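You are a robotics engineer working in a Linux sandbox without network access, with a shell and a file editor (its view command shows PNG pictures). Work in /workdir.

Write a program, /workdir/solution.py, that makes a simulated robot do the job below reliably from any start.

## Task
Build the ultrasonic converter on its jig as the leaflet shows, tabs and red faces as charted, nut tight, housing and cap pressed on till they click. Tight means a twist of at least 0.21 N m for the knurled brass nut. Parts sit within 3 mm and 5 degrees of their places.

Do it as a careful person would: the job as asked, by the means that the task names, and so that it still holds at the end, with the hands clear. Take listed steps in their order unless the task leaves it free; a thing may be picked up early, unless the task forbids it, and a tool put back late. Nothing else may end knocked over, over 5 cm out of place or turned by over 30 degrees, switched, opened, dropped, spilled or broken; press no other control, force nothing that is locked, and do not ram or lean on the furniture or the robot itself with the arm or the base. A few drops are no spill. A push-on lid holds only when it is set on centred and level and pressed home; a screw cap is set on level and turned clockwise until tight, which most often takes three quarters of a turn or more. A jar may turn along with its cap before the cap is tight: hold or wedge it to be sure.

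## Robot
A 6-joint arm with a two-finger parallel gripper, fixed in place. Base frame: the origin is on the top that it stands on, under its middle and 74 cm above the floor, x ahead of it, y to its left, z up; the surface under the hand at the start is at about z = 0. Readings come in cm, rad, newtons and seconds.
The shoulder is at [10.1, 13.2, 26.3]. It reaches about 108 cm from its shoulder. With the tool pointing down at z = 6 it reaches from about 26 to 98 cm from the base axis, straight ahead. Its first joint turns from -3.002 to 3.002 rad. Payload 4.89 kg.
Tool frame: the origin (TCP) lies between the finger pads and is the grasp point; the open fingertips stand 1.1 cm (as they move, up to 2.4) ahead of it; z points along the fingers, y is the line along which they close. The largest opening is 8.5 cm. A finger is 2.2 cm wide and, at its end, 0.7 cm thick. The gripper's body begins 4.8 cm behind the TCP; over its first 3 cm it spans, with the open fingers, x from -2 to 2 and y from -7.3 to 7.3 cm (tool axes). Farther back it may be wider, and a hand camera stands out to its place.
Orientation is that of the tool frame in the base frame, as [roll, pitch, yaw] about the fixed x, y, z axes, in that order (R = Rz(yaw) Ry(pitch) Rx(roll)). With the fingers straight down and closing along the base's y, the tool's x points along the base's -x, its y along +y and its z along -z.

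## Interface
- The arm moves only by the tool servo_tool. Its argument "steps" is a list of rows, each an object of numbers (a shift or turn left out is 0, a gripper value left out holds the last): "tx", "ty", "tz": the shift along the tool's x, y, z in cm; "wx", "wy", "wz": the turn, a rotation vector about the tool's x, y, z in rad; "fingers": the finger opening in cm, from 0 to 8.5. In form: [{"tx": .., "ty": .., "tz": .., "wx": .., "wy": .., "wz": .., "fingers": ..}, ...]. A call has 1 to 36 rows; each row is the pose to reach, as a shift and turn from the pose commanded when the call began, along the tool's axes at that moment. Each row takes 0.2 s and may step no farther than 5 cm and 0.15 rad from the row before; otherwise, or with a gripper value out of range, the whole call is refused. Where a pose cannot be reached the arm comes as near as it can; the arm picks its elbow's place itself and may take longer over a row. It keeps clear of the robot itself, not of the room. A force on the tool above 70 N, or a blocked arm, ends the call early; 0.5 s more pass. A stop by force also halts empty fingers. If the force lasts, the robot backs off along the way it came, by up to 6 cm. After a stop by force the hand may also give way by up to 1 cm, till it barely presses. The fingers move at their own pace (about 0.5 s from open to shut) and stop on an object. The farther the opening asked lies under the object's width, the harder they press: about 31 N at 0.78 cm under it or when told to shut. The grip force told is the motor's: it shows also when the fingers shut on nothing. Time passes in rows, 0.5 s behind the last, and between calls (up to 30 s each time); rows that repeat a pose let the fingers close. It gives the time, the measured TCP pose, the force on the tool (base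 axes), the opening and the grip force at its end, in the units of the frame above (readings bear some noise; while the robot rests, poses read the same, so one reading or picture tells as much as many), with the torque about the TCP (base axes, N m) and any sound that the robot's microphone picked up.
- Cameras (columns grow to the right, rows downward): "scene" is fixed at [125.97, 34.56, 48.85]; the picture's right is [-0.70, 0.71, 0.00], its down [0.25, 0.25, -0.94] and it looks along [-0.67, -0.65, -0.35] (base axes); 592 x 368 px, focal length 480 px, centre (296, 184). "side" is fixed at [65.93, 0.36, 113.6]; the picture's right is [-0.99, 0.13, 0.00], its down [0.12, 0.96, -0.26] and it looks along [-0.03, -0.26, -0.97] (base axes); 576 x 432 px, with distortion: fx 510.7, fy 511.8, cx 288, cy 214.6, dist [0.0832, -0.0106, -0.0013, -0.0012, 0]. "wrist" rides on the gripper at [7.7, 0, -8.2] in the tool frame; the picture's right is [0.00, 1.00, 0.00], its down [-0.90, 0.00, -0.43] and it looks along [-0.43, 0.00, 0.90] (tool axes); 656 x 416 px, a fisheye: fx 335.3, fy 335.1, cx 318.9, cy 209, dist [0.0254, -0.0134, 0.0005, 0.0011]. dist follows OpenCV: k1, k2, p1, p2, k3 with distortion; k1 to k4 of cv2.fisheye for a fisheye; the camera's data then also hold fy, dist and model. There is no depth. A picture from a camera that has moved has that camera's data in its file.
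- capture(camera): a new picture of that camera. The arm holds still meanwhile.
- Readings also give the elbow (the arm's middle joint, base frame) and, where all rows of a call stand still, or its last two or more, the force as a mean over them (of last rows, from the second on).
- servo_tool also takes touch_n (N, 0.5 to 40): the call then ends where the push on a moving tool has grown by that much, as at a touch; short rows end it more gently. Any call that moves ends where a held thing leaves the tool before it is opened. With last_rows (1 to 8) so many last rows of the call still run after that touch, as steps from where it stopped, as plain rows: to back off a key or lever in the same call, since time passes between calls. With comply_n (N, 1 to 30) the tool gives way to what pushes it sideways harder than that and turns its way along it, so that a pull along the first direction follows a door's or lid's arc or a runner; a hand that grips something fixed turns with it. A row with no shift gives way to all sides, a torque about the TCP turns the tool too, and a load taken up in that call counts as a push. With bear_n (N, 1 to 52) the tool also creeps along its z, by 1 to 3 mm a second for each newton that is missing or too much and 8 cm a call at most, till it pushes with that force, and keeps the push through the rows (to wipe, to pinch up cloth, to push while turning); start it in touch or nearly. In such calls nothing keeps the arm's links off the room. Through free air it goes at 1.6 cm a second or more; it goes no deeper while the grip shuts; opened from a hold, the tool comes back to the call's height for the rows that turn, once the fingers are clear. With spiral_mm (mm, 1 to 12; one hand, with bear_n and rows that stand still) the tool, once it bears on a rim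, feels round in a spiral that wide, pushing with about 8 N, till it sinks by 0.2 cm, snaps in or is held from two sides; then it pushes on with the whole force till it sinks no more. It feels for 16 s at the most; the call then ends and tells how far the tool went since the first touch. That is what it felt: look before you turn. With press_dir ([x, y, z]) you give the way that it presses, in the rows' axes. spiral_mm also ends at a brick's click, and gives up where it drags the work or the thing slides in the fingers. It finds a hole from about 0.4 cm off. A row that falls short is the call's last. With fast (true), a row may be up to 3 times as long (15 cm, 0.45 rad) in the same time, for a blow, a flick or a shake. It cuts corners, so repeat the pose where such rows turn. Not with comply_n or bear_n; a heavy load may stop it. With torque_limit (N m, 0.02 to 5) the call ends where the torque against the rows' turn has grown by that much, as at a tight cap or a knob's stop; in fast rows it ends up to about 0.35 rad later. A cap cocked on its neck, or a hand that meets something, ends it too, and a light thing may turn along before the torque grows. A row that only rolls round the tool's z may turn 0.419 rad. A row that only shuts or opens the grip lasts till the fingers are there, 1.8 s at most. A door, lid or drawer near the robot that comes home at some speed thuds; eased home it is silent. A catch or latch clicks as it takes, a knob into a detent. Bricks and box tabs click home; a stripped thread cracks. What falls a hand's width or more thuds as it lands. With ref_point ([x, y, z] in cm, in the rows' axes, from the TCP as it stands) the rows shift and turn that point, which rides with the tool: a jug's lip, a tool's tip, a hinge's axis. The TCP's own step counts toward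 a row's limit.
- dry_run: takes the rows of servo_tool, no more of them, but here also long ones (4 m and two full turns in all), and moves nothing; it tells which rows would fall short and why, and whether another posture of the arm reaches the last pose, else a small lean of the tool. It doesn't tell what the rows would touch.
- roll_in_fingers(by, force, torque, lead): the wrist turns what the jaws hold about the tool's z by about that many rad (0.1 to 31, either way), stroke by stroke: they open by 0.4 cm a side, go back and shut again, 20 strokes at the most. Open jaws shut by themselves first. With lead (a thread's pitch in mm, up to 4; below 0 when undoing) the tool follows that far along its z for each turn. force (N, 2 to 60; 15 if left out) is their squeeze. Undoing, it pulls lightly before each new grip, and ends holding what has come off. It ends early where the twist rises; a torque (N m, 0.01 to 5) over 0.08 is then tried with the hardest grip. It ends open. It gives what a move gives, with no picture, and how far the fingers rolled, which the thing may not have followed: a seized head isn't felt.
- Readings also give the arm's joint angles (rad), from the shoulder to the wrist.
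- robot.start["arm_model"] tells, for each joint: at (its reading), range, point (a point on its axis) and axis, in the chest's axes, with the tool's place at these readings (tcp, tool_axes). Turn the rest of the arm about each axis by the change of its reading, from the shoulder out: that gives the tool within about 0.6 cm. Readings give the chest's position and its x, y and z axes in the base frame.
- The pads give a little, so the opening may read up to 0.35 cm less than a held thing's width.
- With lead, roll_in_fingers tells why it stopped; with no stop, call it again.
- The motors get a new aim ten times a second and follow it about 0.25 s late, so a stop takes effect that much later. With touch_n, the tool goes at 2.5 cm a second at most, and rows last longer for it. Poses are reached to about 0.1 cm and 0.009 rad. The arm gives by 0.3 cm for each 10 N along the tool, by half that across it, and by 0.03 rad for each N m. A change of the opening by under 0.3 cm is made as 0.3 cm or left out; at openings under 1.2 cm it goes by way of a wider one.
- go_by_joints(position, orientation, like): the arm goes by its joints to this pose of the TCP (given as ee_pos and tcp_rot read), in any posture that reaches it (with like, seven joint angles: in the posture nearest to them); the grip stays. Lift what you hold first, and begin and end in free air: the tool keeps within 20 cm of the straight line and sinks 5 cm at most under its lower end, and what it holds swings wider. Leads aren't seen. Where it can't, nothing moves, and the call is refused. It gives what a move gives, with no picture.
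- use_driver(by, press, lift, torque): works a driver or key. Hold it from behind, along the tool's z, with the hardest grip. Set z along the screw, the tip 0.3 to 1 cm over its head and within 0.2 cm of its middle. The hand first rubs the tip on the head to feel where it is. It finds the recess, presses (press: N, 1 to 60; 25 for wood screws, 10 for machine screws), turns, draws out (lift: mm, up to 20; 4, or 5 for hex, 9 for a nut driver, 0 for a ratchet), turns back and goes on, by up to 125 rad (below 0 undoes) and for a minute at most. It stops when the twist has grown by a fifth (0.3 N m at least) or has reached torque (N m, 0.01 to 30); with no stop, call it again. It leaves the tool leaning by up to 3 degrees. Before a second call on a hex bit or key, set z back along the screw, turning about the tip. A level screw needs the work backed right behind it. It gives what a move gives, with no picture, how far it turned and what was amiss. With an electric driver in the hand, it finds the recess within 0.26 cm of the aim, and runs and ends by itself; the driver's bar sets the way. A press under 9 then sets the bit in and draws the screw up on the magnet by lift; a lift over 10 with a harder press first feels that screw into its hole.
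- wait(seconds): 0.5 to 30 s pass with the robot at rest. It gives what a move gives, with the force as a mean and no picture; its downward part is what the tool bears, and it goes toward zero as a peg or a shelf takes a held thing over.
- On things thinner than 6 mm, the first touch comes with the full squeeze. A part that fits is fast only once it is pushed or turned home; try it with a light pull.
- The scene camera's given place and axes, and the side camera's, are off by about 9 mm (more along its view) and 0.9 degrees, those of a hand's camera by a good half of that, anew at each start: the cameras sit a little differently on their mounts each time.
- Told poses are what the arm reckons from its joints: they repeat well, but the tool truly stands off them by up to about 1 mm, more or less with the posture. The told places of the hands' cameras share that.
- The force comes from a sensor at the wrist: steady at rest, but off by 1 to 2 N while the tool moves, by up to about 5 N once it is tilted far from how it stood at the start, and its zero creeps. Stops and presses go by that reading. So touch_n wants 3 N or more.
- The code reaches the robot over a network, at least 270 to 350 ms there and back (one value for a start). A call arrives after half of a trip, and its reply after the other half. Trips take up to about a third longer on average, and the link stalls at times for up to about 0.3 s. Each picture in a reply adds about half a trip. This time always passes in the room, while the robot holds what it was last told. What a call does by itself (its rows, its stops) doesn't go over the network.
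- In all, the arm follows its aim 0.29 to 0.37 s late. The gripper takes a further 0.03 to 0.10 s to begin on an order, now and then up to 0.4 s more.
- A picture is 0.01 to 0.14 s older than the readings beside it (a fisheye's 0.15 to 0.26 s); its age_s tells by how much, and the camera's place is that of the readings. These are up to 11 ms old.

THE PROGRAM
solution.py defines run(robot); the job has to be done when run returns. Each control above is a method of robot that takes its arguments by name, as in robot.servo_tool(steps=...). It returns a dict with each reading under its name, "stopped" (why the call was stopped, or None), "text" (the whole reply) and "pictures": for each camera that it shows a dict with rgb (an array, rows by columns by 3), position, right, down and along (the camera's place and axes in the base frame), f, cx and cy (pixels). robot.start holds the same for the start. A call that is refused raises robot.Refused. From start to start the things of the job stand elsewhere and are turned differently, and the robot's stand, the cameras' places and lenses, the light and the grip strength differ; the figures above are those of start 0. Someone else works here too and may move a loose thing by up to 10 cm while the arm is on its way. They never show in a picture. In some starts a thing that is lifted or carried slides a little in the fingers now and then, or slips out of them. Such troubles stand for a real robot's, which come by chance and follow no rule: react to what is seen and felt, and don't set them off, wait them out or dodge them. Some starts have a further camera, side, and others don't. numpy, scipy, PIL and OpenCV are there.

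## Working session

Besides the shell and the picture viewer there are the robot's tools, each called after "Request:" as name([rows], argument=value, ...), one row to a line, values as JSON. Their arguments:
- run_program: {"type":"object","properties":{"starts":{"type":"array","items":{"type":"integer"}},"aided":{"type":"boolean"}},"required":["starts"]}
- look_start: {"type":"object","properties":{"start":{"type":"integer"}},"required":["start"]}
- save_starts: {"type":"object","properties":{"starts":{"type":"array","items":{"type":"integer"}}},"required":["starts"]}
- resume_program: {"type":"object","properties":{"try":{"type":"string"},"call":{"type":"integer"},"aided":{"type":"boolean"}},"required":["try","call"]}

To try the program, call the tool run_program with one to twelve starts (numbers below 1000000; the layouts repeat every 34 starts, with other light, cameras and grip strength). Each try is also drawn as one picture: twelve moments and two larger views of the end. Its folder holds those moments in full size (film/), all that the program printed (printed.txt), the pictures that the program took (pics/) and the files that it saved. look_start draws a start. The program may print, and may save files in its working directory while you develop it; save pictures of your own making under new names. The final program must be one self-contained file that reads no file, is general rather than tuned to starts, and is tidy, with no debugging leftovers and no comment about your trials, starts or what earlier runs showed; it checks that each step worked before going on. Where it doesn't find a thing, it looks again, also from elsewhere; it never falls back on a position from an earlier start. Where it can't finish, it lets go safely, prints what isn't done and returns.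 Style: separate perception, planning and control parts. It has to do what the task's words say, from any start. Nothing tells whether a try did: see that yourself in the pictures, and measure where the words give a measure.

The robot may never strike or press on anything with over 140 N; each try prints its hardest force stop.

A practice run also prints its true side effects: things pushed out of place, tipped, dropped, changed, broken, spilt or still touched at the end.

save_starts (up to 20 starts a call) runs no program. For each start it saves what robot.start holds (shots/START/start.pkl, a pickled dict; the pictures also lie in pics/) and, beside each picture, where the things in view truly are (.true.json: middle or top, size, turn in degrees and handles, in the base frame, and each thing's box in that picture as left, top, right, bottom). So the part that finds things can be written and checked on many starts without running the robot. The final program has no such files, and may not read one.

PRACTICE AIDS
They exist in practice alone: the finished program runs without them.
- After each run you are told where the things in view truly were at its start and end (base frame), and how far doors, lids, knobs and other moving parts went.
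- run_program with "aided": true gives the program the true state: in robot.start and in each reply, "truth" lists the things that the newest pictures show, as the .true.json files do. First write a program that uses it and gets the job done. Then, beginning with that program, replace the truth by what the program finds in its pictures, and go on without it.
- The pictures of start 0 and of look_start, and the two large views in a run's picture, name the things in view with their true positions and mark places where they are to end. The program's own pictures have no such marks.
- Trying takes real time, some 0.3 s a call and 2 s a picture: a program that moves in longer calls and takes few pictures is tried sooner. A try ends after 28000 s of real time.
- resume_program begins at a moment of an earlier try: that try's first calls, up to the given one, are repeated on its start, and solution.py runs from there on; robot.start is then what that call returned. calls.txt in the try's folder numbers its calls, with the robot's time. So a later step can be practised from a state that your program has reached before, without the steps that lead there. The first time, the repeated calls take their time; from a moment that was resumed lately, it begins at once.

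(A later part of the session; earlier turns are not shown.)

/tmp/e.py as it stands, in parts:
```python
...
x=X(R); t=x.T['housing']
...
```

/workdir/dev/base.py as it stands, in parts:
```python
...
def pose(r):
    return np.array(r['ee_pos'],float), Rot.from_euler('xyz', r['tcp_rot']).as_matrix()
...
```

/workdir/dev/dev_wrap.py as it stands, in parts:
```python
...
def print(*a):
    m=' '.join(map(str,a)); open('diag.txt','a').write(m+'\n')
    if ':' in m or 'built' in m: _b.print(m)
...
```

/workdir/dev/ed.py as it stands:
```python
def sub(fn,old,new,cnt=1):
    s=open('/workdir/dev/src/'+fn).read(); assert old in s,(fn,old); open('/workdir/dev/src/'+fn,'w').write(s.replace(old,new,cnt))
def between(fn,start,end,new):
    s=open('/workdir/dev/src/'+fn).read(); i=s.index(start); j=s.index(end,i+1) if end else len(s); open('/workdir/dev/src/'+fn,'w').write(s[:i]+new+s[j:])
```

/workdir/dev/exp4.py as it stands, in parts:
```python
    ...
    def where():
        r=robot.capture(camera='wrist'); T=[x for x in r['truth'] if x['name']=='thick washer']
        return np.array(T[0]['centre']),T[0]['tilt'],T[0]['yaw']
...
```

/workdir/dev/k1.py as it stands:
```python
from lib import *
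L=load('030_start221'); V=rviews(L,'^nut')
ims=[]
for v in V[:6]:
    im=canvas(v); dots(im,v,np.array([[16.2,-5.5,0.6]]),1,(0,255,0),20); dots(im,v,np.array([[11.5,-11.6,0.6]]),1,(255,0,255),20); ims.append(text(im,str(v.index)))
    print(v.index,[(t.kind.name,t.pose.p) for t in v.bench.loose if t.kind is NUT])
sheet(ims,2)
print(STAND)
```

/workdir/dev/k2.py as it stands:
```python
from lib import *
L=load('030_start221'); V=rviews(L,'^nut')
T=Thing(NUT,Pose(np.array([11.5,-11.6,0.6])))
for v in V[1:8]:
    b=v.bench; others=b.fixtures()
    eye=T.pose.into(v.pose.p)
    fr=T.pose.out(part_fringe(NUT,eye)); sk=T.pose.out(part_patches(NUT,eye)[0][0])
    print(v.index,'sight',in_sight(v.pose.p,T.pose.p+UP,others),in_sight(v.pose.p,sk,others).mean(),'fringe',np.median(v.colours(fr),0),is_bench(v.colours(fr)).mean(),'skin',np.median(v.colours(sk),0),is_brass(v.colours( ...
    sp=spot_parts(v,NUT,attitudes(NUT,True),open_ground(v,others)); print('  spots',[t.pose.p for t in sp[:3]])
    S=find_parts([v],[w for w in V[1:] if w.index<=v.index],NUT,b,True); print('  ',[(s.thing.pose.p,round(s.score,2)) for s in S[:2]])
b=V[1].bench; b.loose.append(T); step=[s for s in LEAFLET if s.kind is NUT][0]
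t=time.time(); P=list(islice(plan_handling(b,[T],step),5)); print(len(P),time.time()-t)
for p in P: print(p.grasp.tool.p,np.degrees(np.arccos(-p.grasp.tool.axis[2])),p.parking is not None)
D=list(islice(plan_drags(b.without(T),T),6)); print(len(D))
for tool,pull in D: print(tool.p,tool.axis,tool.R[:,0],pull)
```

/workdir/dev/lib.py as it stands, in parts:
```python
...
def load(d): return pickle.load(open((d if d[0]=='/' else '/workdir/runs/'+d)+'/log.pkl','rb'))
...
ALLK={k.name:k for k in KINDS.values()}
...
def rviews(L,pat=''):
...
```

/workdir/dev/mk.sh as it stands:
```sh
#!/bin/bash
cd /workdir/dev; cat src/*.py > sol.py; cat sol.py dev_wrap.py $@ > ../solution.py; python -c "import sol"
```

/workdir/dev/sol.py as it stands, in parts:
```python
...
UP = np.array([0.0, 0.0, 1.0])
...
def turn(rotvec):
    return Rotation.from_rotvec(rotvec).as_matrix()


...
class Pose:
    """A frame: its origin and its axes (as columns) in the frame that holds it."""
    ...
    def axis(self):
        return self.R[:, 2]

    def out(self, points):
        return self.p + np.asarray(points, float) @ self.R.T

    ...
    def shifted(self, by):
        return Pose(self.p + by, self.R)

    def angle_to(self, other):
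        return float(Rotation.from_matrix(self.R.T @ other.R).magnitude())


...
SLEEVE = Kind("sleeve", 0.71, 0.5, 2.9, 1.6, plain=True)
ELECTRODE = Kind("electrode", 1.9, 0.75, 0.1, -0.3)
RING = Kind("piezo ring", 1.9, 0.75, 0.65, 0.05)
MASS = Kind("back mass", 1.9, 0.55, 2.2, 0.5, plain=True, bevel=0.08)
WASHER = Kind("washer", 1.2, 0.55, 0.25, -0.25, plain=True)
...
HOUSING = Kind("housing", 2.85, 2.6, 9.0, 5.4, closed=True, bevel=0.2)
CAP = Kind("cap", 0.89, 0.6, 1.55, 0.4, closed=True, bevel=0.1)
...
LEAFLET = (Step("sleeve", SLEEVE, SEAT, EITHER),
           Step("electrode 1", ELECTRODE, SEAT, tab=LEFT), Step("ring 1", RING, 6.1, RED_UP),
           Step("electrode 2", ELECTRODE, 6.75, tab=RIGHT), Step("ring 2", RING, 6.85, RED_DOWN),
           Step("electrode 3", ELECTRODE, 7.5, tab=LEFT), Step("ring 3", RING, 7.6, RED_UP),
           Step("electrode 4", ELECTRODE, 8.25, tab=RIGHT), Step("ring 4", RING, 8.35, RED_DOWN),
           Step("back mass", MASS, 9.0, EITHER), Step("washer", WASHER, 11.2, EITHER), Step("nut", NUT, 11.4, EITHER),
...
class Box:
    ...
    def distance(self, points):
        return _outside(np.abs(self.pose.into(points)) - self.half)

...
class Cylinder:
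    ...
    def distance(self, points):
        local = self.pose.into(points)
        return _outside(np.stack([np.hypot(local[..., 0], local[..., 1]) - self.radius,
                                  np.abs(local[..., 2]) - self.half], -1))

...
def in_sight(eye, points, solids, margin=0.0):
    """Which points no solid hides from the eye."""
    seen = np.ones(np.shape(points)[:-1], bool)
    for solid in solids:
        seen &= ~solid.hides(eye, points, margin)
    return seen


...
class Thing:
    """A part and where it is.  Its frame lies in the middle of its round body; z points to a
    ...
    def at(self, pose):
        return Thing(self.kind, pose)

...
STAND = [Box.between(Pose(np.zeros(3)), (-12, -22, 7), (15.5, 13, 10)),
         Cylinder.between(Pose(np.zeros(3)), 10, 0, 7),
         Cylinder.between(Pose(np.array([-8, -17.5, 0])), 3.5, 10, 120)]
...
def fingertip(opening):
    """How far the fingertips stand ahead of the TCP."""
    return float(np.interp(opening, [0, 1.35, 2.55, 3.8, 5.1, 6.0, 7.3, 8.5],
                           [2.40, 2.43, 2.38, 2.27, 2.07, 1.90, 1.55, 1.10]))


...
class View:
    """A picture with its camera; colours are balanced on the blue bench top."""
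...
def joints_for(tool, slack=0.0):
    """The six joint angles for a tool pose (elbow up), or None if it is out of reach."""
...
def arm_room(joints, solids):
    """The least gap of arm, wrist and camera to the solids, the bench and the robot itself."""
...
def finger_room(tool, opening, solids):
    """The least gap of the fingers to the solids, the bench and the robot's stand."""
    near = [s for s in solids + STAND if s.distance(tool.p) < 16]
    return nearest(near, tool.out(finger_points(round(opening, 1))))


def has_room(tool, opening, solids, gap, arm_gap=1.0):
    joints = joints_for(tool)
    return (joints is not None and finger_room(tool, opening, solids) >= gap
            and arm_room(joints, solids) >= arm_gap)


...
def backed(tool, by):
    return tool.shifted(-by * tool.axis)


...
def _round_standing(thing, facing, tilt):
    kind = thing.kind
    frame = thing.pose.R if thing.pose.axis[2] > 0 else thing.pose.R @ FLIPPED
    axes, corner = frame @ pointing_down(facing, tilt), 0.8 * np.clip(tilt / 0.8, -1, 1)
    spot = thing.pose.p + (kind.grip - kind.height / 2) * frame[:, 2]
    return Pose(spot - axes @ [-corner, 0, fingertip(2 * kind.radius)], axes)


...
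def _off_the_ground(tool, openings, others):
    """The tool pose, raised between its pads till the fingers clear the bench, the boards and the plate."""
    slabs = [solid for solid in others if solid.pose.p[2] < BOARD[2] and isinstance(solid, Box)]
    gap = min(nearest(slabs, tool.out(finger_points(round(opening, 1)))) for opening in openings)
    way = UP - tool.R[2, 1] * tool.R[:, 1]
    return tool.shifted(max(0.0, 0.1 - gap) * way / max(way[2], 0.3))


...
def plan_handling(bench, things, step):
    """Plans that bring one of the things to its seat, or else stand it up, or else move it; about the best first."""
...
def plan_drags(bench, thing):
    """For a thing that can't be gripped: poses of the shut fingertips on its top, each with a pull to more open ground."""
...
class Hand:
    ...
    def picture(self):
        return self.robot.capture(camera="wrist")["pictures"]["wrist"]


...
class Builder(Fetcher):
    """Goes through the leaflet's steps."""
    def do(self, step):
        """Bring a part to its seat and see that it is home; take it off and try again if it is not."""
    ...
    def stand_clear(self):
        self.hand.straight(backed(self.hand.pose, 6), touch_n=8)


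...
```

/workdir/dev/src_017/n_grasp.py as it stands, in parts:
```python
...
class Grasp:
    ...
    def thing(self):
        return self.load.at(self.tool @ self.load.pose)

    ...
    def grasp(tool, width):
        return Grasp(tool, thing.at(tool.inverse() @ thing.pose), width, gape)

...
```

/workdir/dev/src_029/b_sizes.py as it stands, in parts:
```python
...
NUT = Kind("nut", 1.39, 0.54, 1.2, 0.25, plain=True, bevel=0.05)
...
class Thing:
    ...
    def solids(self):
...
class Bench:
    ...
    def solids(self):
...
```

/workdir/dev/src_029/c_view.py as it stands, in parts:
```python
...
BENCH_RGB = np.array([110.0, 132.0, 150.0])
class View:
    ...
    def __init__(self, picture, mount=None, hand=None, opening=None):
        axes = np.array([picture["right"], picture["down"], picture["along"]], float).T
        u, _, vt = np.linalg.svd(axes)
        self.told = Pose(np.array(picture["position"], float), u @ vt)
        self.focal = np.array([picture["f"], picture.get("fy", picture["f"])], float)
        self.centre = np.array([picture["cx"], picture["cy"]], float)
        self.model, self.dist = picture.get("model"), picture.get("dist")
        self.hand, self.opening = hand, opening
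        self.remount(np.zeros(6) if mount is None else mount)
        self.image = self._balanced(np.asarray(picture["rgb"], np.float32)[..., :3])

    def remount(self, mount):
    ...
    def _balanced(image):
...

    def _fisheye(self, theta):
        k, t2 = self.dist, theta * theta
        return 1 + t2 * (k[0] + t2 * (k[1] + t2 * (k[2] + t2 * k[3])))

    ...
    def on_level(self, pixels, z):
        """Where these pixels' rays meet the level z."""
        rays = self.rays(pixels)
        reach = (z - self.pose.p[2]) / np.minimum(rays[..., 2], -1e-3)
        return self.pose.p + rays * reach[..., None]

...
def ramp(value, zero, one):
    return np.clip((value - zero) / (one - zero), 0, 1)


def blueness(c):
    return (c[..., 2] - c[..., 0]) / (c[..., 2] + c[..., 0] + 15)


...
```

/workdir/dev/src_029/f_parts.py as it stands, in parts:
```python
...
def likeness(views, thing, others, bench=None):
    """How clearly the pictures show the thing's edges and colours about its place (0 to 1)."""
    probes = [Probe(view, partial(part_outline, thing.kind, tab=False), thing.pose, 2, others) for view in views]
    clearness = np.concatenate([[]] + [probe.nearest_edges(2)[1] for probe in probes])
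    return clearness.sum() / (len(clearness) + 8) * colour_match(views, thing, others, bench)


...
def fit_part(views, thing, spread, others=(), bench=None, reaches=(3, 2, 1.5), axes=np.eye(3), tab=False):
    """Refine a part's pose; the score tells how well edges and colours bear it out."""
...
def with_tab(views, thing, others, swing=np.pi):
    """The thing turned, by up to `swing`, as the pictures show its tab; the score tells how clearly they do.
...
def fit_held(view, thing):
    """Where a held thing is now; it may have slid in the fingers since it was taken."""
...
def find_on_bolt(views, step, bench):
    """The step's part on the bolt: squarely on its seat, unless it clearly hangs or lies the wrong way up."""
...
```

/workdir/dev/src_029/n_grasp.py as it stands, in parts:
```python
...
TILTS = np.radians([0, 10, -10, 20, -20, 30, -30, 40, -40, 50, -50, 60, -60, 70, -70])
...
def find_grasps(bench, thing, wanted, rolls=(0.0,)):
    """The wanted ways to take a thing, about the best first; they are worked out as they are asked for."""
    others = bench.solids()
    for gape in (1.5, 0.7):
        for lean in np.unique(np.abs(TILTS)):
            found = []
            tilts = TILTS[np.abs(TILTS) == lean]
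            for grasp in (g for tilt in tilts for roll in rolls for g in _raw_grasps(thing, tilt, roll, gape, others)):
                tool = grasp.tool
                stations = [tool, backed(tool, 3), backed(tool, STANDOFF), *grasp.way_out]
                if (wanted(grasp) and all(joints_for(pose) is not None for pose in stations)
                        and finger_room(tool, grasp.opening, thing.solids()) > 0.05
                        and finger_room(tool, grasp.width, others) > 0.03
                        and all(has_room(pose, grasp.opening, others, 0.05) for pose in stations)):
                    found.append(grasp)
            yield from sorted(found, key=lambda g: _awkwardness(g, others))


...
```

```bash
cd /workdir/dev; export OMP_NUM_THREADS=1; python - <<'E'
from ed import *
between('f_parts.py','def fit_held(','def find_on_bolt(','''def fit_held(view, thing):
    """Where a held thing is now: about as it was taken, unless it has clearly slid or swung between the pads."""
    axes, pads = view.hand.R, view.hand.out([0, 0, fingertip(view.opening) - 0.5])
    kept = fit_part([view], thing, (0.15, 0.1, 0.03, 0.01, 0.02, 1e-3), reaches=(8, 5, 3, 2, 1.5), axes=axes)
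    roughs = [thing.at(Pose(pads + rise * UP, turn(swing * axes[:, 1])) @ thing.pose.shifted(-pads))
              for swing in np.arange(-1, 1.01, 0.125) for rise in np.arange(-2.4, 1.3, 0.2)]
    roughs.sort(key=lambda rough: -likeness([view], rough, ()))
    moved = max((fit_part([view], rough, (0.15, 0.1, 0.2, 0.02, 0.1, 1e-3), reaches=(4, 3, 2, 1.5), axes=axes)
                 for rough in roughs[:6]), key=lambda s: s.score)
    drooped = thing.kind is ELECTRODE and moved.thing.pose.angle_to(thing.pose) < 0.2
    best = moved if moved.score > (1.3 if drooped else 1.7) * kept.score + 0.02 else kept
    return with_tab([view], best.thing, (), 0.3).thing


''')
E
./mk.sh; cat > k13.py <<'E'
from lib import *
rows=pickle.load(open('held.pkl','rb')); t0=time.time()
for r in rows:
    pic,m,h,o=r['pic']; v=View(pic,m,h,o); K=ALLK[r['kind']]; n=r['nom']; f=fit_held(v,Thing(K,n))
    if np.linalg.norm(f.pose.p-r['kept'].pose.p)>0.08 or np.linalg.norm(f.pose.axis-r['kept'].pose.axis)>0.01:
        T=r['T']; e=''
        if T: e='true dz %.2f tilt %s'%(T['centre'][2]-n.p[2]-{'electrode':0.55,'housing':0.65}.get(r['kind'],0),T['tilt'])
        print(r['run'][:3],r['run'][9:],r['i'],r['kind'][:6],'dz %.2f lean %.0f'%(f.pose.p[2]-n.p[2],np.degrees(np.arccos(f.pose.axis[2]))),e)
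print((time.time()-t0)/len(rows))
E
python k13.py
```

```text
021 24 38 sleeve dz -0.34 lean 0 true dz -0.03 tilt 0
021 29 115 electr dz -0.30 lean 4 true dz -0.14 tilt 4
021 29 166 electr dz 2.23 lean 48 true dz 1.80 tilt 46
021 29 169 electr dz 0.37 lean 45 true dz 1.14 tilt 48
021 29 171 electr dz 0.31 lean 45 true dz 1.14 tilt 48
021 29 173 electr dz 0.15 lean 44 true dz 1.15 tilt 47
021 29 179 electr dz 3.39 lean 48 true dz 3.16 tilt 58
021 29 181 electr dz 3.71 lean 46 true dz 3.06 tilt 59
021 43 167 electr dz -0.27 lean 2 true dz 0.02 tilt 1
021 51 183 electr dz 0.48 lean 8 true dz 0.32 tilt 9
021 51 190 electr dz 0.25 lean 8 true dz 0.11 tilt 8
027 103 147 electr dz 1.03 lean 1 true dz 1.05 tilt 0
027 103 150 electr dz 0.57 lean 10 true dz 1.03 tilt 5
027 105 101 electr dz -0.38 lean 7 true dz -0.27 tilt 7
027 107 204 electr dz 0.05 lean 3 true dz 0.09 tilt 4
027 107 212 electr dz 0.99 lean 2 true dz 1.10 tilt 2
027 107 215 electr dz 0.75 lean 3 true dz 0.94 tilt 3
027 107 223 electr dz 0.94 lean 1 true dz 1.01 tilt 2
027 111 170 electr dz -0.05 lean 4 true dz 0.08 tilt 1
027 111 172 electr dz -0.14 lean 3 true dz 0.06 tilt 1
030 216 327 cap dz -0.03 lean 3 
030 217 92 electr dz 0.69 lean 10 
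030 217 120 electr dz 1.00 lean 2 
030 217 123 electr dz 0.52 lean 7 
030 217 226 electr dz 0.72 lean 2 
030 217 229 electr dz 0.52 lean 8 
030 217 252 electr dz -0.89 lean 21 
030 217 260 electr dz -0.59 lean 16 
030 217 263 electr dz -0.80 lean 5 
030 217 501 housin dz -2.96 lean 1 
030 220 37 sleeve dz -0.17 lean 0 
030 224 135 electr dz -0.30 lean 2 
0.4778282276141606
```

```bash
cd /workdir/dev; export OMP_NUM_THREADS=1; sed -n 130,293p src/b_sizes.py; cat > k14.py <<'E'
from lib import *
L=load('030_start221'); V=rviews(L,'^nut'); b=V[1].bench; pickle.dump(b,open('b221.pkl','wb'))
T=Thing(NUT,Pose(np.array([11.5,-11.6,0.6]))); S=b.solids(); print([x.p for x in b.boards])
for tilt in (50,55,60,65,70):
    out=[]
    for facing in range(120,260,15):
        tool=_off=__import__('sol')._round_standing(T,np.radians(facing),np.radians(tilt)); j=joints_for(tool)
        out.append('%d:%s'%(facing,'-' if j is None else '%.1f/%.1f'%(finger_room(tool,3.5,S),arm_room(j,S))))
    print(tilt,*out)
E
python k14.py
```

```text
    """Whether the lines from one point to many others pass through a box."""
    step = ends - start
    step = np.where(np.abs(step) < 1e-9, 1e-9, step)
    a, b = (low - start) / step, (high - start) / step
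    enter, leave = largest(np.minimum(a, b)), -largest(-np.maximum(a, b))
    return (enter < leave) & (enter < 1) & (leave > 0)


def in_sight(eye, points, solids, margin=0.0):
    """Which points no solid hides from the eye."""
    seen = np.ones(np.shape(points)[:-1], bool)
    for solid in solids:
        seen &= ~solid.hides(eye, points, margin)
    return seen


def nearest(solids, points, radii=0.0):
    """The least gap of points, or of balls round them, to the solids and the bench."""
    gaps = [(points[:, 2] - radii).min()] + [(solid.distance(points) - radii).min() for solid in solids]
    return float(min(gaps))


def _outside(excess):
    return np.linalg.norm(np.maximum(excess, 0), axis=-1) + np.minimum(excess.max(-1), 0)


@dataclass(eq=False)
class Thing:
    """A part and where it is.  Its frame lies in the middle of its round body; z points to a
    ring's red face, the housing's connector or the cap's top; x points to an electrode's tab."""
    kind: Kind
    pose: Pose

    @property
    def lying(self):
        return bool(abs(self.pose.axis[2]) < 0.5)

    @property
    def foot(self):
        """The height of its lowest point."""
        rise = abs(self.pose.axis[2])
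        return self.pose.p[2] - rise * self.kind.height / 2 - np.sqrt(max(1 - rise ** 2, 0)) * self.kind.radius

    @property
    def lean(self):
        return float(np.arccos(min(abs(self.pose.axis[2]), 1)))

    @property
    def on_bolt(self):
        return bool(SEAT - 0.5 < self.foot < BOLT_TOP + 2)

    @property
    def points(self):
        """Points on the rims and along the middles of its round bodies."""
        around = np.vstack([heading(np.linspace(0, 2 * np.pi, 12, endpoint=False)), np.zeros(3)])
        return np.vstack([solid.pose.out(solid.radius * around + z * UP) for solid in self.solids()
                          if isinstance(solid, Cylinder) for z in (-solid.half, 0, solid.half)])

    def at(self, pose):
        return Thing(self.kind, pose)

    def flipped(self):
        return self.at(self.pose @ Pose(np.zeros(3), FLIPPED))

    def is_way_up(self, step):
        return not self.lying and self.pose.axis[2] * step.face >= 0

    def solids(self):
        half = self.kind.height / 2
        solids = [Cylinder(self.pose, self.kind.radius, half)]
        if self.kind is ELECTRODE:
            solids.append(Box.between(self.pose, (TAB[0] - 0.5, -TAB[1], 0), (TAB[0], TAB[1], TAB[2])))
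        if self.kind is HOUSING:
            solids.append(Cylinder.between(self.pose, CONNECTOR[0], half, half + CONNECTOR[1]))
        return solids


# The stand of the robot: its plate, its foot and its post.
STAND = [Box.between(Pose(np.zeros(3)), (-12, -22, 7), (15.5, 13, 10)),
         Cylinder.between(Pose(np.zeros(3)), 10, 0, 7),
         Cylinder.between(Pose(np.array([-8, -17.5, 0])), 3.5, 10, 120)]


def screw_heads(jig):
    x, y, radius, top = SCREW
    return [Cylinder.between(jig @ Pose(corner), radius, PLATE[2], top) for corner in grid([-x, x], [-y, y], 0)]


def jig_solids(jig):
    solids = [Box.between(jig, (-x, -y, 0), (x, y, z)) for x, y, z in (PLATE, BLOCK)]
    return solids + [Cylinder.between(jig, r, 0, z) for r, z in STEPS + ((BOLT_RADIUS, BOLT_TOP),)]


@dataclass
class Bench:
    """What is known to stand on the bench."""
    jig: Pose = None
    boards: list = field(default_factory=list)
    pegs: list = field(default_factory=list)
    cards: list = field(default_factory=list)
    loose: list = field(default_factory=list)
    built: list = field(default_factory=list)

    def covers(self, points, margin=0.0):
        """Which spots lie on a board or on the jig's plate, or within the margin of one."""
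        slabs = [(board, BOARD) for board in self.boards] + [(self.jig, PLATE)]
        return np.any([(np.abs(slab.into(points))[..., :2] < np.add(size[:2], margin)).all(-1) for slab, size in slabs], 0)

    def levels(self, point):
        """The heights at which a part may rest squarely at this spot."""
        for board in self.boards:
            if (np.abs(board.into(point))[:2] < BOARD[:2]).all():
                return [BOARD[2], PEG_LEVEL]
        return [PLATE[2] if self.covers(point) else 0.0]

    def is_taken(self, thing):
        """Whether a known part or, for the washer, its likeness in a bare peg is at this thing's place."""
        pegs = [peg.pose.p + peg.half * UP for peg in self.pegs if thing.kind is WASHER and peg.radius > 1]
        return (any(np.linalg.norm(t.pose.p - thing.pose.p) < 0.6 * t.kind.radius for t in self.loose)
                or any(np.linalg.norm(top - thing.pose.p) < 0.4 for top in pegs))

    def misfit(self, thing):
        """How far a supposed part would reach into something else, or float over it."""
        solids = self.solids() + STAND
        middles = np.array([solid.pose.p for solid in solids])
        gap = min(nearest(solids, thing.points), thing.solids()[0].distance(middles).min())
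        return -gap if gap < 0 else gap / 2

    def without(self, thing):
        return replace(self, loose=[other for other in self.loose if other is not thing])

    def fixtures(self):
        """The solids that may hide a loose part."""
        return replace(self, loose=[], pegs=[], boards=[]).solids() + STAND

    def solids(self):
        x, y, z = BOARD
        width, height, lean = CARD
        solids = [] if self.jig is None else jig_solids(self.jig)
        solids += [Box.between(board, (-x, -y, 0), (x, y, z)) for board in self.boards] + self.pegs
        for card in self.cards:
            face = card @ Pose(np.zeros(3), turn([-lean, 0, 0]))
            solids.append(Box.between(face, (-width, 0, 0), (width, 20, height / np.cos(lean))))
        return solids + [solid for thing in self.loose + self.built for solid in thing.solids()]


def fingertip(opening):
    """How far the fingertips stand ahead of the TCP."""
    return float(np.interp(opening, [0, 1.35, 2.55, 3.8, 5.1, 6.0, 7.3, 8.5],
                           [2.40, 2.43, 2.38, 2.27, 2.07, 1.90, 1.55, 1.10]))


def finger_boxes(opening):
    """Pads, finger backs, links and body of the gripper, as boxes in the tool frame."""
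    tip, half = fingertip(opening), opening / 2
    right = [((-1.1, half, tip - 3.8), (1.1, half + 0.7, tip)),
             ((-0.8, half + 0.6, tip - 3.8), (0.8, half + 1.5, tip - 0.6)),
             ((-1.4, half, tip - 5.6), (1.4, half + 3.0, tip - 3.8)),
             ((-2.0, 0.0, -9.0), (2.0, max(6.4, half + 3.1), -4.8))]
    boxes = [(np.array(low), np.array(high)) for low, high in right]
    flip = np.array([1, -1, 1])
    return boxes + [(np.minimum(a * flip, b * flip), np.maximum(a * flip, b * flip)) for a, b in boxes]


[array([ 30.97, -70.41,   0.  ]), array([ 26.58, -19.87,  -0.  ])]
50 120:-1.3/-3.3 135:-1.3/-1.3 150:-1.3/0.2 165:-0.7/1.2 180:- 195:- 210:- 225:- 240:- 255:-
55 120:-1.5/-3.0 135:-1.5/-0.8 150:-1.3/0.7 165:-0.3/0.3 180:0.0/1.0 195:- 210:- 225:- 240:- 255:-
60 120:-1.4/-2.6 135:-1.1/-0.3 150:-0.7/-0.4 165:0.0/-0.8 180:0.0/0.1 195:- 210:- 225:- 240:- 255:-
65 120:-0.6/-2.3 135:-0.6/-1.0 150:-0.1/-1.2 165:0.0/-1.7 180:0.0/-1.0 195:0.0/0.0 210:- 225:- 240:- 255:-
70 120:-0.0/-1.6 135:-0.0/-2.2 150:-0.0/-2.2 165:-0.0/-2.2 180:-0.0/-2.2 195:-0.0/-1.1 210:-0.0/-1.1 225:- 240:- 255:-
```

```bash
cd /workdir/dev; export OMP_NUM_THREADS=1; cat > k15.py <<'E'
from lib import *
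b=pickle.load(open('b221.pkl','rb')); b.loose=[t for t in b.loose if t.kind is not NUT]
K=ALLK[sys.argv[1]]; step=[s for s in LEAFLET if s.kind is K][0]
def mark(x,y):
    T=Thing(K,Pose(np.array([x,y,K.height/2])))
    if min(s.distance(T.points).min() for s in STAND+b.solids())<0: return '#'
    bb=replace(b,loose=b.loose+[T])
    for p in islice(plan_handling(bb,[T],step),1): return 'G'
    return 'd' if any(True for _ in islice(plan_drags(b,T),1)) else '.'
for y in (8,0,-6,-11.6,-18): print(y,''.join(mark(x,y) for x in np.arange(9.5,17,1)))
for x in (2,8): print('x',x,''.join(mark(x,y) for y in np.arange(-16,-24,-1)))
E
python k15.py nut
```

```text
8 ..GGGGGG
0 ##GGGGGG
-6 #.GGGGGG
-11.6 ....GGGG
-18 ..GGGGGG
x 2 ......GG
x 8 ....GGGG
```

```bash
cd /workdir/dev; export OMP_NUM_THREADS=1; grep -n "TILTS" src/*.py; cat > k16.py <<'E'
from lib import *
import sol
b=pickle.load(open('b221.pkl','rb')); S=b.solids()
T=Thing(NUT,Pose(np.array([11.5,-11.65,0.6])))
for tilt in (50,53,55,57,60):
  for facing in (165,172,180,187):
    tool=sol._off_the_ground(sol._round_standing(T,np.radians(facing),np.radians(tilt)),(2.78,3.48),S)
    st=[tool,tool.shifted(0.3*UP),tool.shifted(1.5*UP),backed(tool,3),backed(tool,7)]
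    print(tilt,facing,*['-' if joints_for(p) is None else '%.1f/%.1f'%(finger_room(p,3.48,S),arm_room(joints_for(p),S)) for p in st], joints_for(tool,1))
E
python k16.py
```

```text
src/n_grasp.py:7:TILTS = np.radians([0, 10, -10, 20, -20, 30, -30, 40, -40, 50, -50, 60, -60, 70, -70])
src/n_grasp.py:137:        for lean in np.unique(np.abs(TILTS)):
src/n_grasp.py:139:            tilts = TILTS[np.abs(TILTS) == lean]
src/n_grasp.py:318:        for tilt in TILTS[:11]:
50 165 -0.8/1.2 -1.1/1.2 -1.4/1.3 -0.2/3.5 0.2/4.4 [-1.06  0.5   2.68  2.49  2.15 -0.59]
50 172 - - - -0.0/3.3 0.4/4.0 [-1.    0.52  2.71  2.57  2.19 -0.64]
50 180 - - - 0.5/2.6 0.7/3.4 [-0.93  0.55  2.74  2.67  2.23 -0.71]
50 187 - - - - 0.5/2.9 [-0.87  0.59  2.78  2.79  2.27 -0.78]
53 165 -0.5/0.8 -0.8/1.1 -1.4/1.7 0.2/3.0 0.5/4.4 [-1.04  0.53  2.64  2.41  2.17 -0.54]
53 172 -0.1/0.9 -0.2/1.2 -0.9/1.9 0.3/2.7 0.8/4.0 [-0.98  0.54  2.67  2.48  2.2  -0.59]
53 180 - - - 0.8/2.6 1.0/3.5 [-0.9   0.57  2.71  2.59  2.25 -0.65]
53 187 - - - 0.3/2.0 0.9/2.9 [-0.84  0.6   2.74  2.69  2.29 -0.72]
55 165 -0.3/0.4 -0.6/0.7 -1.2/1.9 0.4/2.5 0.8/4.4 [-1.03  0.55  2.62  2.36  2.17 -0.5 ]
55 172 0.1/0.4 -0.0/0.7 -0.7/1.9 0.6/2.2 1.1/4.0 [-0.96  0.56  2.65  2.43  2.21 -0.55]
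55 180 0.1/1.0 0.3/1.3 0.1/1.8 1.0/2.3 1.3/3.5 [-0.89  0.58  2.68  2.53  2.26 -0.61]
55 187 - - - 0.6/2.0 1.1/3.0 [-0.82  0.61  2.72  2.63  2.3  -0.67]
57 165 -0.2/-0.0 -0.5/0.3 -1.1/1.5 0.6/2.0 1.1/4.0 [-1.01  0.57  2.59  2.31  2.18 -0.47]
57 172 0.1/0.0 0.1/0.3 -0.5/1.5 0.8/1.6 1.3/3.8 [-0.95  0.58  2.62  2.38  2.22 -0.52]
57 180 0.1/0.8 0.4/1.0 0.2/1.8 1.2/1.8 1.5/3.6 [-0.87  0.6   2.66  2.47  2.27 -0.57]
57 187 0.1/1.0 0.1/1.2 - 0.9/2.0 1.3/3.0 [-0.81  0.62  2.69  2.57  2.31 -0.63]
60 165 0.1/-0.7 -0.1/-0.4 -0.9/0.8 0.9/1.2 1.5/3.0 [-1.    0.6   2.56  2.24  2.19 -0.42]
60 172 0.1/-0.5 0.3/-0.3 -0.1/0.9 1.2/0.8 1.7/2.8 [-0.93  0.61  2.59  2.31  2.23 -0.46]
60 180 0.1/0.2 0.4/0.5 0.4/1.5 1.6/0.9 1.9/3.0 [-0.85  0.62  2.62  2.39  2.28 -0.52]
60 187 0.1/0.4 0.3/0.7 -0.0/1.2 1.3/1.8 1.7/3.1 [-0.78  0.64  2.66  2.48  2.32 -0.57]
```

```bash
cd /workdir/dev; export OMP_NUM_THREADS=1; python - <<'E'
from ed import *
sub('n_grasp.py','50, -50, 60, -60, 70, -70])','50, -50, 55, -55, 60, -60, 70, -70])')
sub('n_grasp.py','for tilt in TILTS[:11]:','for tilt in TILTS[:-2]:')
sub('n_grasp.py','for gape in (1.5, 0.7):','for gape, arm_gap in ((1.5, 1.0), (0.7, 0.7)):')
sub('n_grasp.py','all(has_room(pose, grasp.opening, others, 0.05) for pose in stations)):\n                    found','all(has_room(pose, grasp.opening, others, 0.05, arm_gap) for pose in stations)):\n                    found')
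sub('c_view.py','''        self.image = self._balanced(np.asarray(picture["rgb"], np.float32)[..., :3])
''','''        self.image = self._unshaded(self._balanced(np.asarray(picture["rgb"], np.float32)[..., :3]))
''')
sub('c_view.py','''    def _fisheye(self, theta):''','''    def _unshaded(self, image):
        """Brighten the shade under the plate of the robot's stand till the bench looks as it does elsewhere."""
        height, width = image.shape[:2]
        small = cv2.resize(image, (width // 4, height // 4), interpolation=cv2.INTER_AREA)
        ground = self.on_level(4 * np.indices(small.shape[1::-1]).T + 1.5, 0.0)
        shaded = (STAND[0].distance(ground) < 9) & in_sight(self.pose.p, ground, STAND)
        weights = shaded * ramp(blueness(small), 0.06, 0.1)
        sums = np.dstack([weights * small[..., 1], weights])
        sums = cv2.GaussianBlur(sums, (0, 0), 1) + 0.03 * cv2.GaussianBlur(sums, (0, 0), 6)
        gain = np.where(shaded, np.clip(0.8 * BENCH_RGB[1] * sums[..., 1] / (sums[..., 0] + 1e-6), 1, 5), 1)
        return image * cv2.resize(gain.astype(np.float32), (width, height))[..., None]

    def _fisheye(self, theta):''')
E
./mk.sh; python k1.py >/dev/null; python k2.py; python k15.py nut
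```

```text
240 sight False 0.0 fringe [79.96 78.   75.99] 0.0 skin [80.71 78.67 76.52] 0.0
  spots []
   []
242 sight False 0.65 fringe [54.51 66.11 73.61] 0.5451082 skin [44.64 34.59 18.13] 0.68584776
  spots [array([ 13.37, -11.11,   2.14]), array([ 12.68, -11.19,   2.14]), array([ 12.81, -11.22,   2.39])]
   [(array([ 12.87, -11.42,   1.13]), np.float64(0.22)), (array([-0.97, 33.5 ,  1.14]), np.float64(0.05))]
244 sight False 0.55 fringe [ 74.65  89.51 100.51] 0.64901954 skin [59.11 42.29 27.42] 0.5905772
  spots [array([ 12.6 , -11.63,   2.14]), array([ 12.94, -11.63,   2.14]), array([ 12.76, -11.62,   2.39])]
   [(array([ 11.77, -11.51,   1.08]), np.float64(0.57)), (array([ 11.97, -11.69,   1.14]), np.float64(0.0))]
246 sight False 0.0 fringe [60.86 59.64 58.75] 0.0 skin [60.85 59.41 58.88] 0.0
  spots []
   []
248 sight True 1.0 fringe [ 77.56  93.77 104.15] 0.9954079 skin [100.91  70.68  17.11] 0.94300723
  spots [array([ 12.66, -11.6 ,   1.6 ]), array([ 13.46, -11.7 ,   2.39]), array([ 13.34, -11.68,   2.39])]
   [(array([ 11.5 , -11.67,   0.6 ]), np.float64(0.75)), (array([ 12.24, -11.69,   1.39]), np.float64(0.47))]
250 sight True 0.9090909090909091 fringe [66.47 82.43 93.27] 0.7463246 skin [65.04 51.34 13.76] 0.89961207
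  spots [array([ 12.88, -12.38,   2.14]), array([ 12.96, -12.29,   2.14]), array([ 12.94, -12.39,   2.39])]
   [(array([ 11.49, -11.67,   0.6 ]), np.float64(0.67)), (array([ 11.49, -11.67,   0.6 ]), np.float64(0.67))]
252 sight False 0.0 fringe [37.59 35.98 35.06] 0.0 skin [38.37 36.34 35.02] 0.0
  spots []
   []
3 3.854229688644409
[ 12.97 -11.6    2.35] 55.00000000000001 True
[ 12.97 -11.6    2.35] 55.00000000000001 True
[ 12.97 -11.6    2.35] 55.00000000000001 True
0
8 ..GGGGGG
0 ##GGGGGG
-6 #.GGGGGG
-11.6 ..GGGGGG
-18 .dGGGGGG
x 2 .....dGG
x 8 ...dGGGG
```

View /workdir/v/a.png

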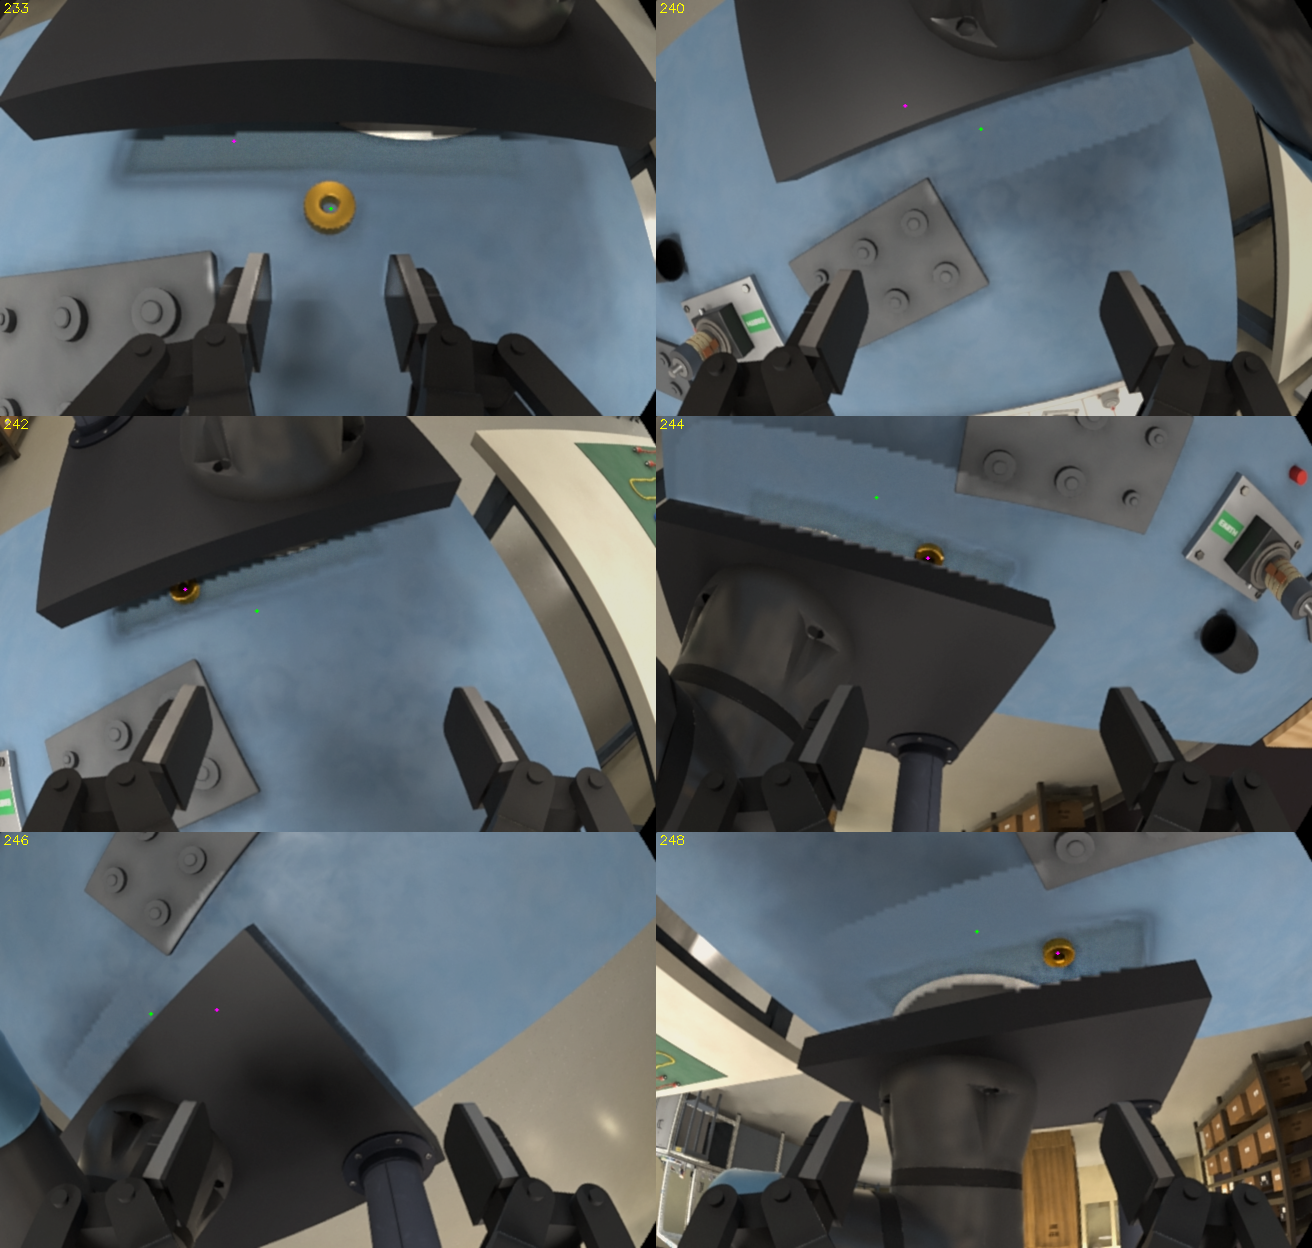

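```bash
cd /workdir/dev; export OMP_NUM_THREADS=1; python - <<'E'
from ed import *
between('c_view.py','        shaded = (STAND[0]','    def _fisheye(self','''        shaded = ramp(STAND[0].distance(ground), 9.5, 7.5)
        weights = shaded * in_sight(self.pose.p, ground, STAND) * ramp(blueness(small), 0.06, 0.1)
        sums = np.dstack([0.7 * BENCH_RGB[1] * weights, small[..., 1] * weights])
        sums = cv2.GaussianBlur(sums, (0, 0), 1) + 0.03 * cv2.GaussianBlur(sums, (0, 0), 5) + 0.02
        gain = 1 + shaded * np.clip(sums[..., 0] / sums[..., 1] - 1, 0, 4)
        return image * cv2.resize(gain.astype(np.float32), (width, height))[..., None]

''')
E
./mk.sh; python k1.py >/dev/null; python k2.py | grep -v spots | head -12; cat drill.py | head -60; sed -n 236,242p ../runs/030_start221/calls.txt | cut -c1-150
```

```text
240 sight False 0.0 fringe [79.96 78.   75.99] 0.0 skin [80.71 78.67 76.52] 0.0
   []
242 sight False 0.65 fringe [63.38 75.38 83.12] 0.6752734 skin [56.84 48.34 16.15] 0.686092
   [(array([ 11.77, -11.51,   1.08]), np.float64(0.62)), (array([ 12.01, -11.41,   1.25]), np.float64(0.42))]
244 sight False 0.55 fringe [66.92 82.59 91.12] 0.6468543 skin [58.5  54.47 26.75] 0.5900181
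   [(array([ 11.75, -11.52,   1.04]), np.float64(0.63)), (array([ 12.08, -11.66,   1.14]), np.float64(0.0))]
246 sight False 0.0 fringe [60.86 59.64 58.75] 0.0 skin [60.85 59.41 58.88] 0.0
   []
248 sight True 1.0 fringe [68.11 82.34 91.34] 0.9943648 skin [90.73 65.02 15.17] 0.94143754
   [(array([ 11.5 , -11.67,   0.6 ]), np.float64(0.75)), (array([ 12.24, -11.72,   1.39]), np.float64(0.41))]
250 sight True 0.9090909090909091 fringe [61.25 75.4  85.01] 0.81476057 skin [59.59 46.68 14.03] 0.9029179
   [(array([ 11.5 , -11.67,   0.6 ]), np.float64(0.67)), (array([ 11.37, -11.69,   1.39]), np.float64(0.4))]

# ---- drop drill (development only)
class Drill(Builder):
    skip=()
    def _stock(self,step):
        things=[t for t in super()._stock(step) if t not in self.skip]
        if not things: raise Trouble('it was not found')
        return things
    def drop(self,step,rng):
        hand=self.hand
        if rng.random()<0.45:
            mode='lift'; goal=Pose(hand.pose.p+np.r_[rng.uniform(-2.5,2.5,2),0],hand.pose.R@turn([0,rng.uniform(-.25,.25),0]))
            path=line(hand.pose,goal); k=len(path)-1; path+=[goal]*2
        else:
            mode='travel'; seat=plan_fitting(self.bench,self.grasp,step) or step.seat
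            tool=holding(self.grasp.load,self.bench.jig@seat).shifted((hover_rise(step)+1.5)*UP)
            path=plan_path(hand.joints,tool,hand.opening,self.bench.solids(),self.grasp.load) or [hand.pose]*2
            k=int(rng.integers(len(path))); path=path[:k+3]
        if k>10: hand.follow(path[:k-5]); path=path[k-5:]; k=5
        rows=hand._rows(path+path[-1:]); rows[k]['fingers']=min(8.5,self.grasp.width+0.7)
        try: hand._note(self.hand.robot.servo_tool(steps=rows))
        except Dropped: pass
        print(f'{step.name} DROP {mode} at call {len(hand.robot.log)-1}',hand.pose.p)
    def do(self,step,rng,count):
        self.skip=self.done[:]
        for k in range(count+1):
            n=len(self.hand.robot.log)
            for _ in range(4):
                try: self.fetch(step); break
                except Dropped: self.note_drop(); print(step.name,'slipped')
            if k: print(f'{step.name} OK in {len(self.hand.robot.log)-n} calls')
            self.skip=list(self.bench.loose)
            if k<count:
                try: self.drop(step,rng)
                except Dropped: pass
                self.note_drop()
                if level_gap(self.last_seen,self.bench.jig.p)<8:
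                    thing,home=self._inspect(step,False)
                    if thing is not None: self.last_seen=None; self.bench.loose.append(thing)
        self.park(step); self.done+=[t for t in self.bench.loose if t not in self.skip]
def _run(robot):
    B=Drill(robot); B.done=[]; B.survey(); rng=np.random.default_rng(int(abs(B.bench.jig.p[0])*1000)); bad=set()
    for i,count in DRILL:
        step=LEAFLET[i]
        if step.kind in bad: continue
        try: B.do(step,rng,count)
        except (Trouble,robot.Refused) as t:
            print(f'{step.name}: FAIL {t} at call {len(robot.log)-1}'); bad.add(step.kind); B.last_seen=None
            try: B.give_up(step)
            except Trouble: B.grasp=None
            B.last_seen=None
DRILL=[(0,1),(1,1),(2,1),(3,1),(4,1),(5,1),(9,1),(10,1),(11,1),(12,2),(13,1)]
236 591.5 s servo_tool
237 593.4 s servo_tool
238 595.2 s servo_tool
239 597.8 s servo_tool
240 598.1 s capture
241 601.5 s servo_tool
242 601.8 s capture
```

View /workdir/v/a.png

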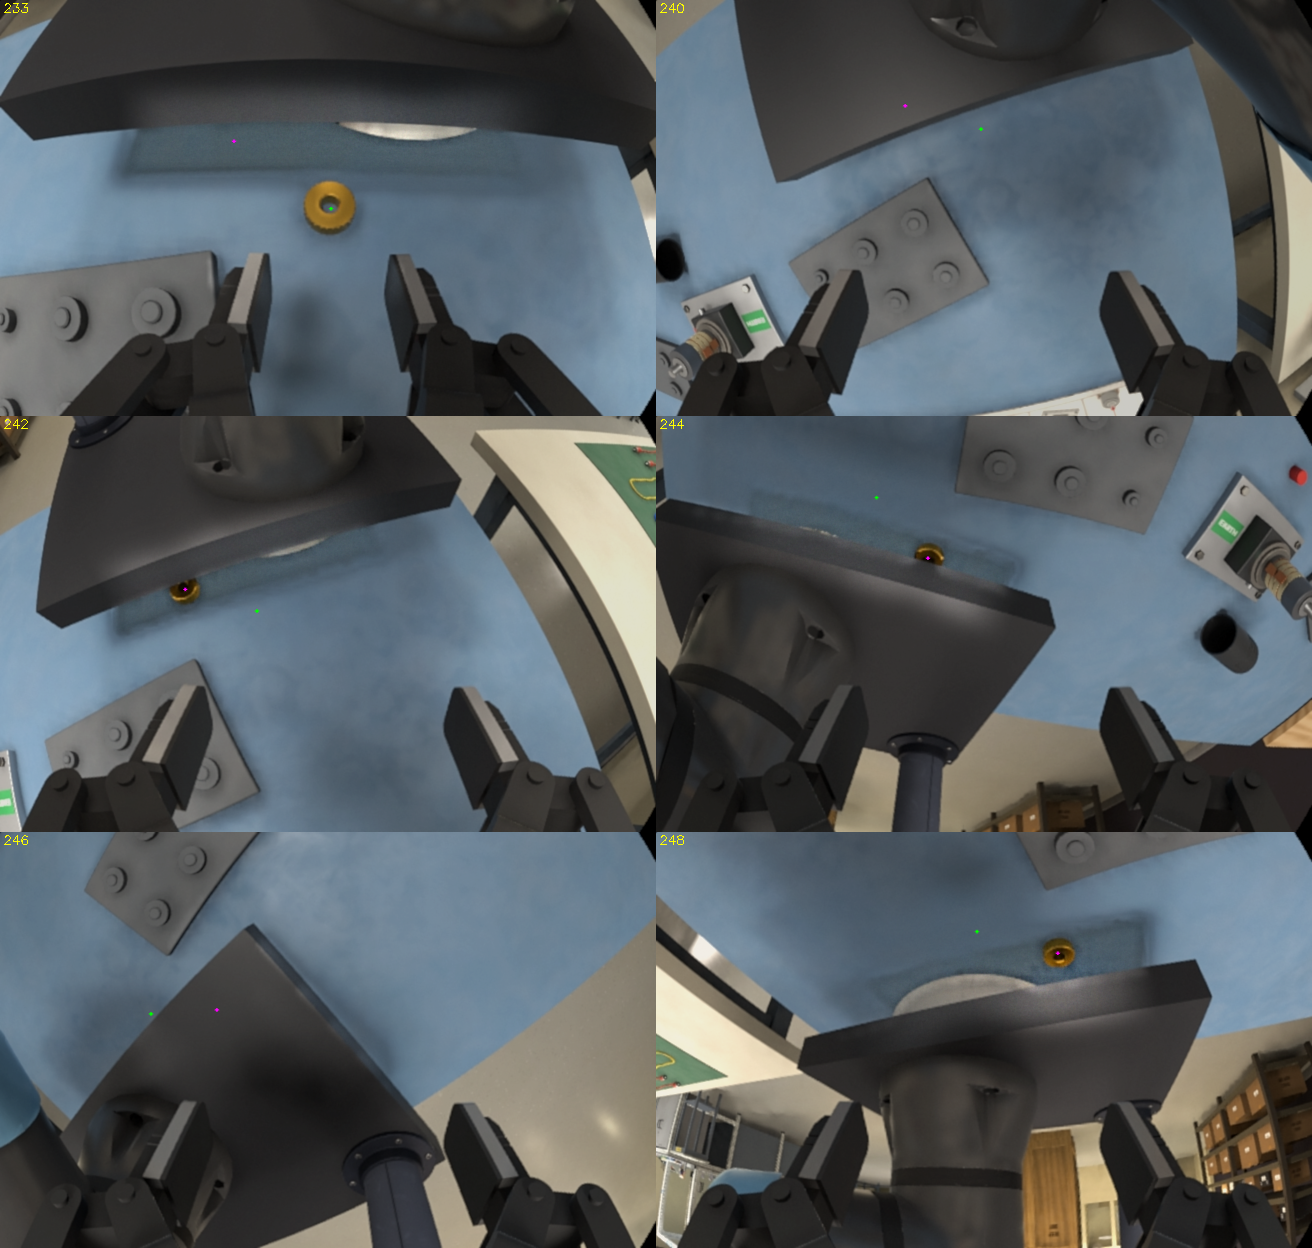

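```bash
cd /workdir/dev; export OMP_NUM_THREADS=1; cat > mkres.py <<'E'
# usage: mkres.py RUN STATE_INDEX STEP_INDEX [python code run before going on]
from lib import *
import base64
L=load(sys.argv[1]); st=L[int(sys.argv[2])][2]['state']
open('res.py','w').write('''
import base64
_ALLK={k.name:k for k in (SLEEVE,ELECTRODE,RING,MASS,WASHER,NUT,HOUSING,CAP)}
def _thaw(x):
    if isinstance(x,tuple) and len(x)==2 and x[0]=='Kind': return _ALLK[x[1]]
    if isinstance(x,tuple) and len(x)==2 and isinstance(x[1],dict):
        C=globals()[x[0]]; return C(**{k:_thaw(x[1].get(k)) for k in C.__dataclass_fields__})
    if isinstance(x,list): return [_thaw(y) for y in x]
    return x
def _run(robot):
    B=Builder(robot)
    for k,v in pickle.loads(base64.b64decode(%r)).items(): setattr(B,k,_thaw(v))
    %s
    for step in LEAFLET[%s:]: B.do(step)
    print('built'); B.stand_clear()
''' % (base64.b64encode(pickle.dumps(st)), sys.argv[4] if len(sys.argv)>4 else 'pass', sys.argv[3]))
E
python mkres.py 030_start221 240 11 'B.last_seen=np.array([16.2,-5.6,0.6])' && ./mk.sh res.py
```

```text
(no output)
```

Request:
resume_program(try="030_start221", call=238)

```text
start 221: the program ran to its end; ended at 667 s after 30 calls; force stops 0; side effects: none; picture: runs/031_start221/film.png
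truly, at the start (base frame, cm): white insulating sleeve middle [30.6, -25.1, 3.5], turned -80.0 degrees; copper electrode middle [30.0, -64.5, 2.6], turned 58.0 degrees; piezo ring middle [22.6, -14.3, 2.3], turned -80.0 degrees; copper electrode middle [35.5, -67.0, 2.6], turned -98.0 degrees; piezo ring middle [28.5, -13.3, 2.3], turned -80.0 degrees; copper electrode middle [26.6, -73.4, 2.6], turned 85.0 degrees; piezo ring middle [29.5, -19.2, 2.3], turned -80.0 degrees; copper electrode middle [32.1, -76.0, 2.6], turned -118.0 degrees; piezo ring middle [23.6, -20.2, 2.3], turned -80.0 degrees; steel back mass middle [39.2, -1.6, 1.1], turned 28.0 degrees; thick washer middle [24.7, -26.1, 2.1], turned -80.0 degrees; knurled brass nut middle [16.2, -5.5, 0.6], turned -58.0 degrees; black converter housing middle [15.3, -52.8, 2.9], turned -100.0 degrees; red dust cap middle [37.9, -43.7, 0.8], turned -146.0 degrees; leaflet middle [57.5, -18.4, 13.3], turned -97.0 degrees
truly, at the end (base frame, cm): white insulating sleeve middle [27.5, -44.0, 7.5], turned -95.0 degrees; copper electrode middle [27.5, -44.2, 7.3], turned -90.0 degrees; piezo ring middle [27.5, -44.0, 6.4], turned -122.0 degrees; copper electrode middle [27.5, -44.2, 8.8], turned -87.0 degrees; piezo ring middle [27.5, -44.0, 8.7], turned -112.0 degrees; copper electrode middle [27.5, -43.8, 8.1], turned 89.0 degrees; piezo ring middle [27.5, -44.0, 7.9], turned -113.0 degrees; copper electrode middle [27.5, -43.8, 6.6], turned 93.0 degrees; piezo ring middle [27.5, -44.0, 7.2], turned -141.0 degrees; steel back mass middle [27.5, -44.0, 10.1], turned -32.0 degrees; thick washer middle [27.6, -44.0, 11.3], turned -95.0 degrees; knurled brass nut middle [11.5, -11.6, 0.6], turned -63.0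 degrees; black converter housing middle [15.3, -52.8, 2.9], turned -100.0 degrees; red dust cap middle [37.9, -43.7, 0.8], turned -146.0 degrees; electrode board middle [31.1, -70.2, 1.2], turned -110.0 degrees; ring board middle [26.6, -19.7, 1.2], turned -80.0 degrees
Traceback (most recent call last):
  File "solution.py", line 2409, in run
    try: _run(R)
         ~~~~^^^
  File "solution.py", line 2425, in _run
    for step in LEAFLET[11:]: B.do(step)
                              ~~~~^^^^^^
  File "solution.py", line 2198, in do
    fastened = self._bring(step)
  File "solution.py", line 2219, in _bring
    self.fetch(step)
    ~~~~~~~~~~^^^^^^
  File "solution.py", line 2034, in fetch
    things = self._stock(step)
  File "solution.py", line 2071, in _stock
    raise Trouble("it was not found")
<run_path>.Trouble: it was not found
```

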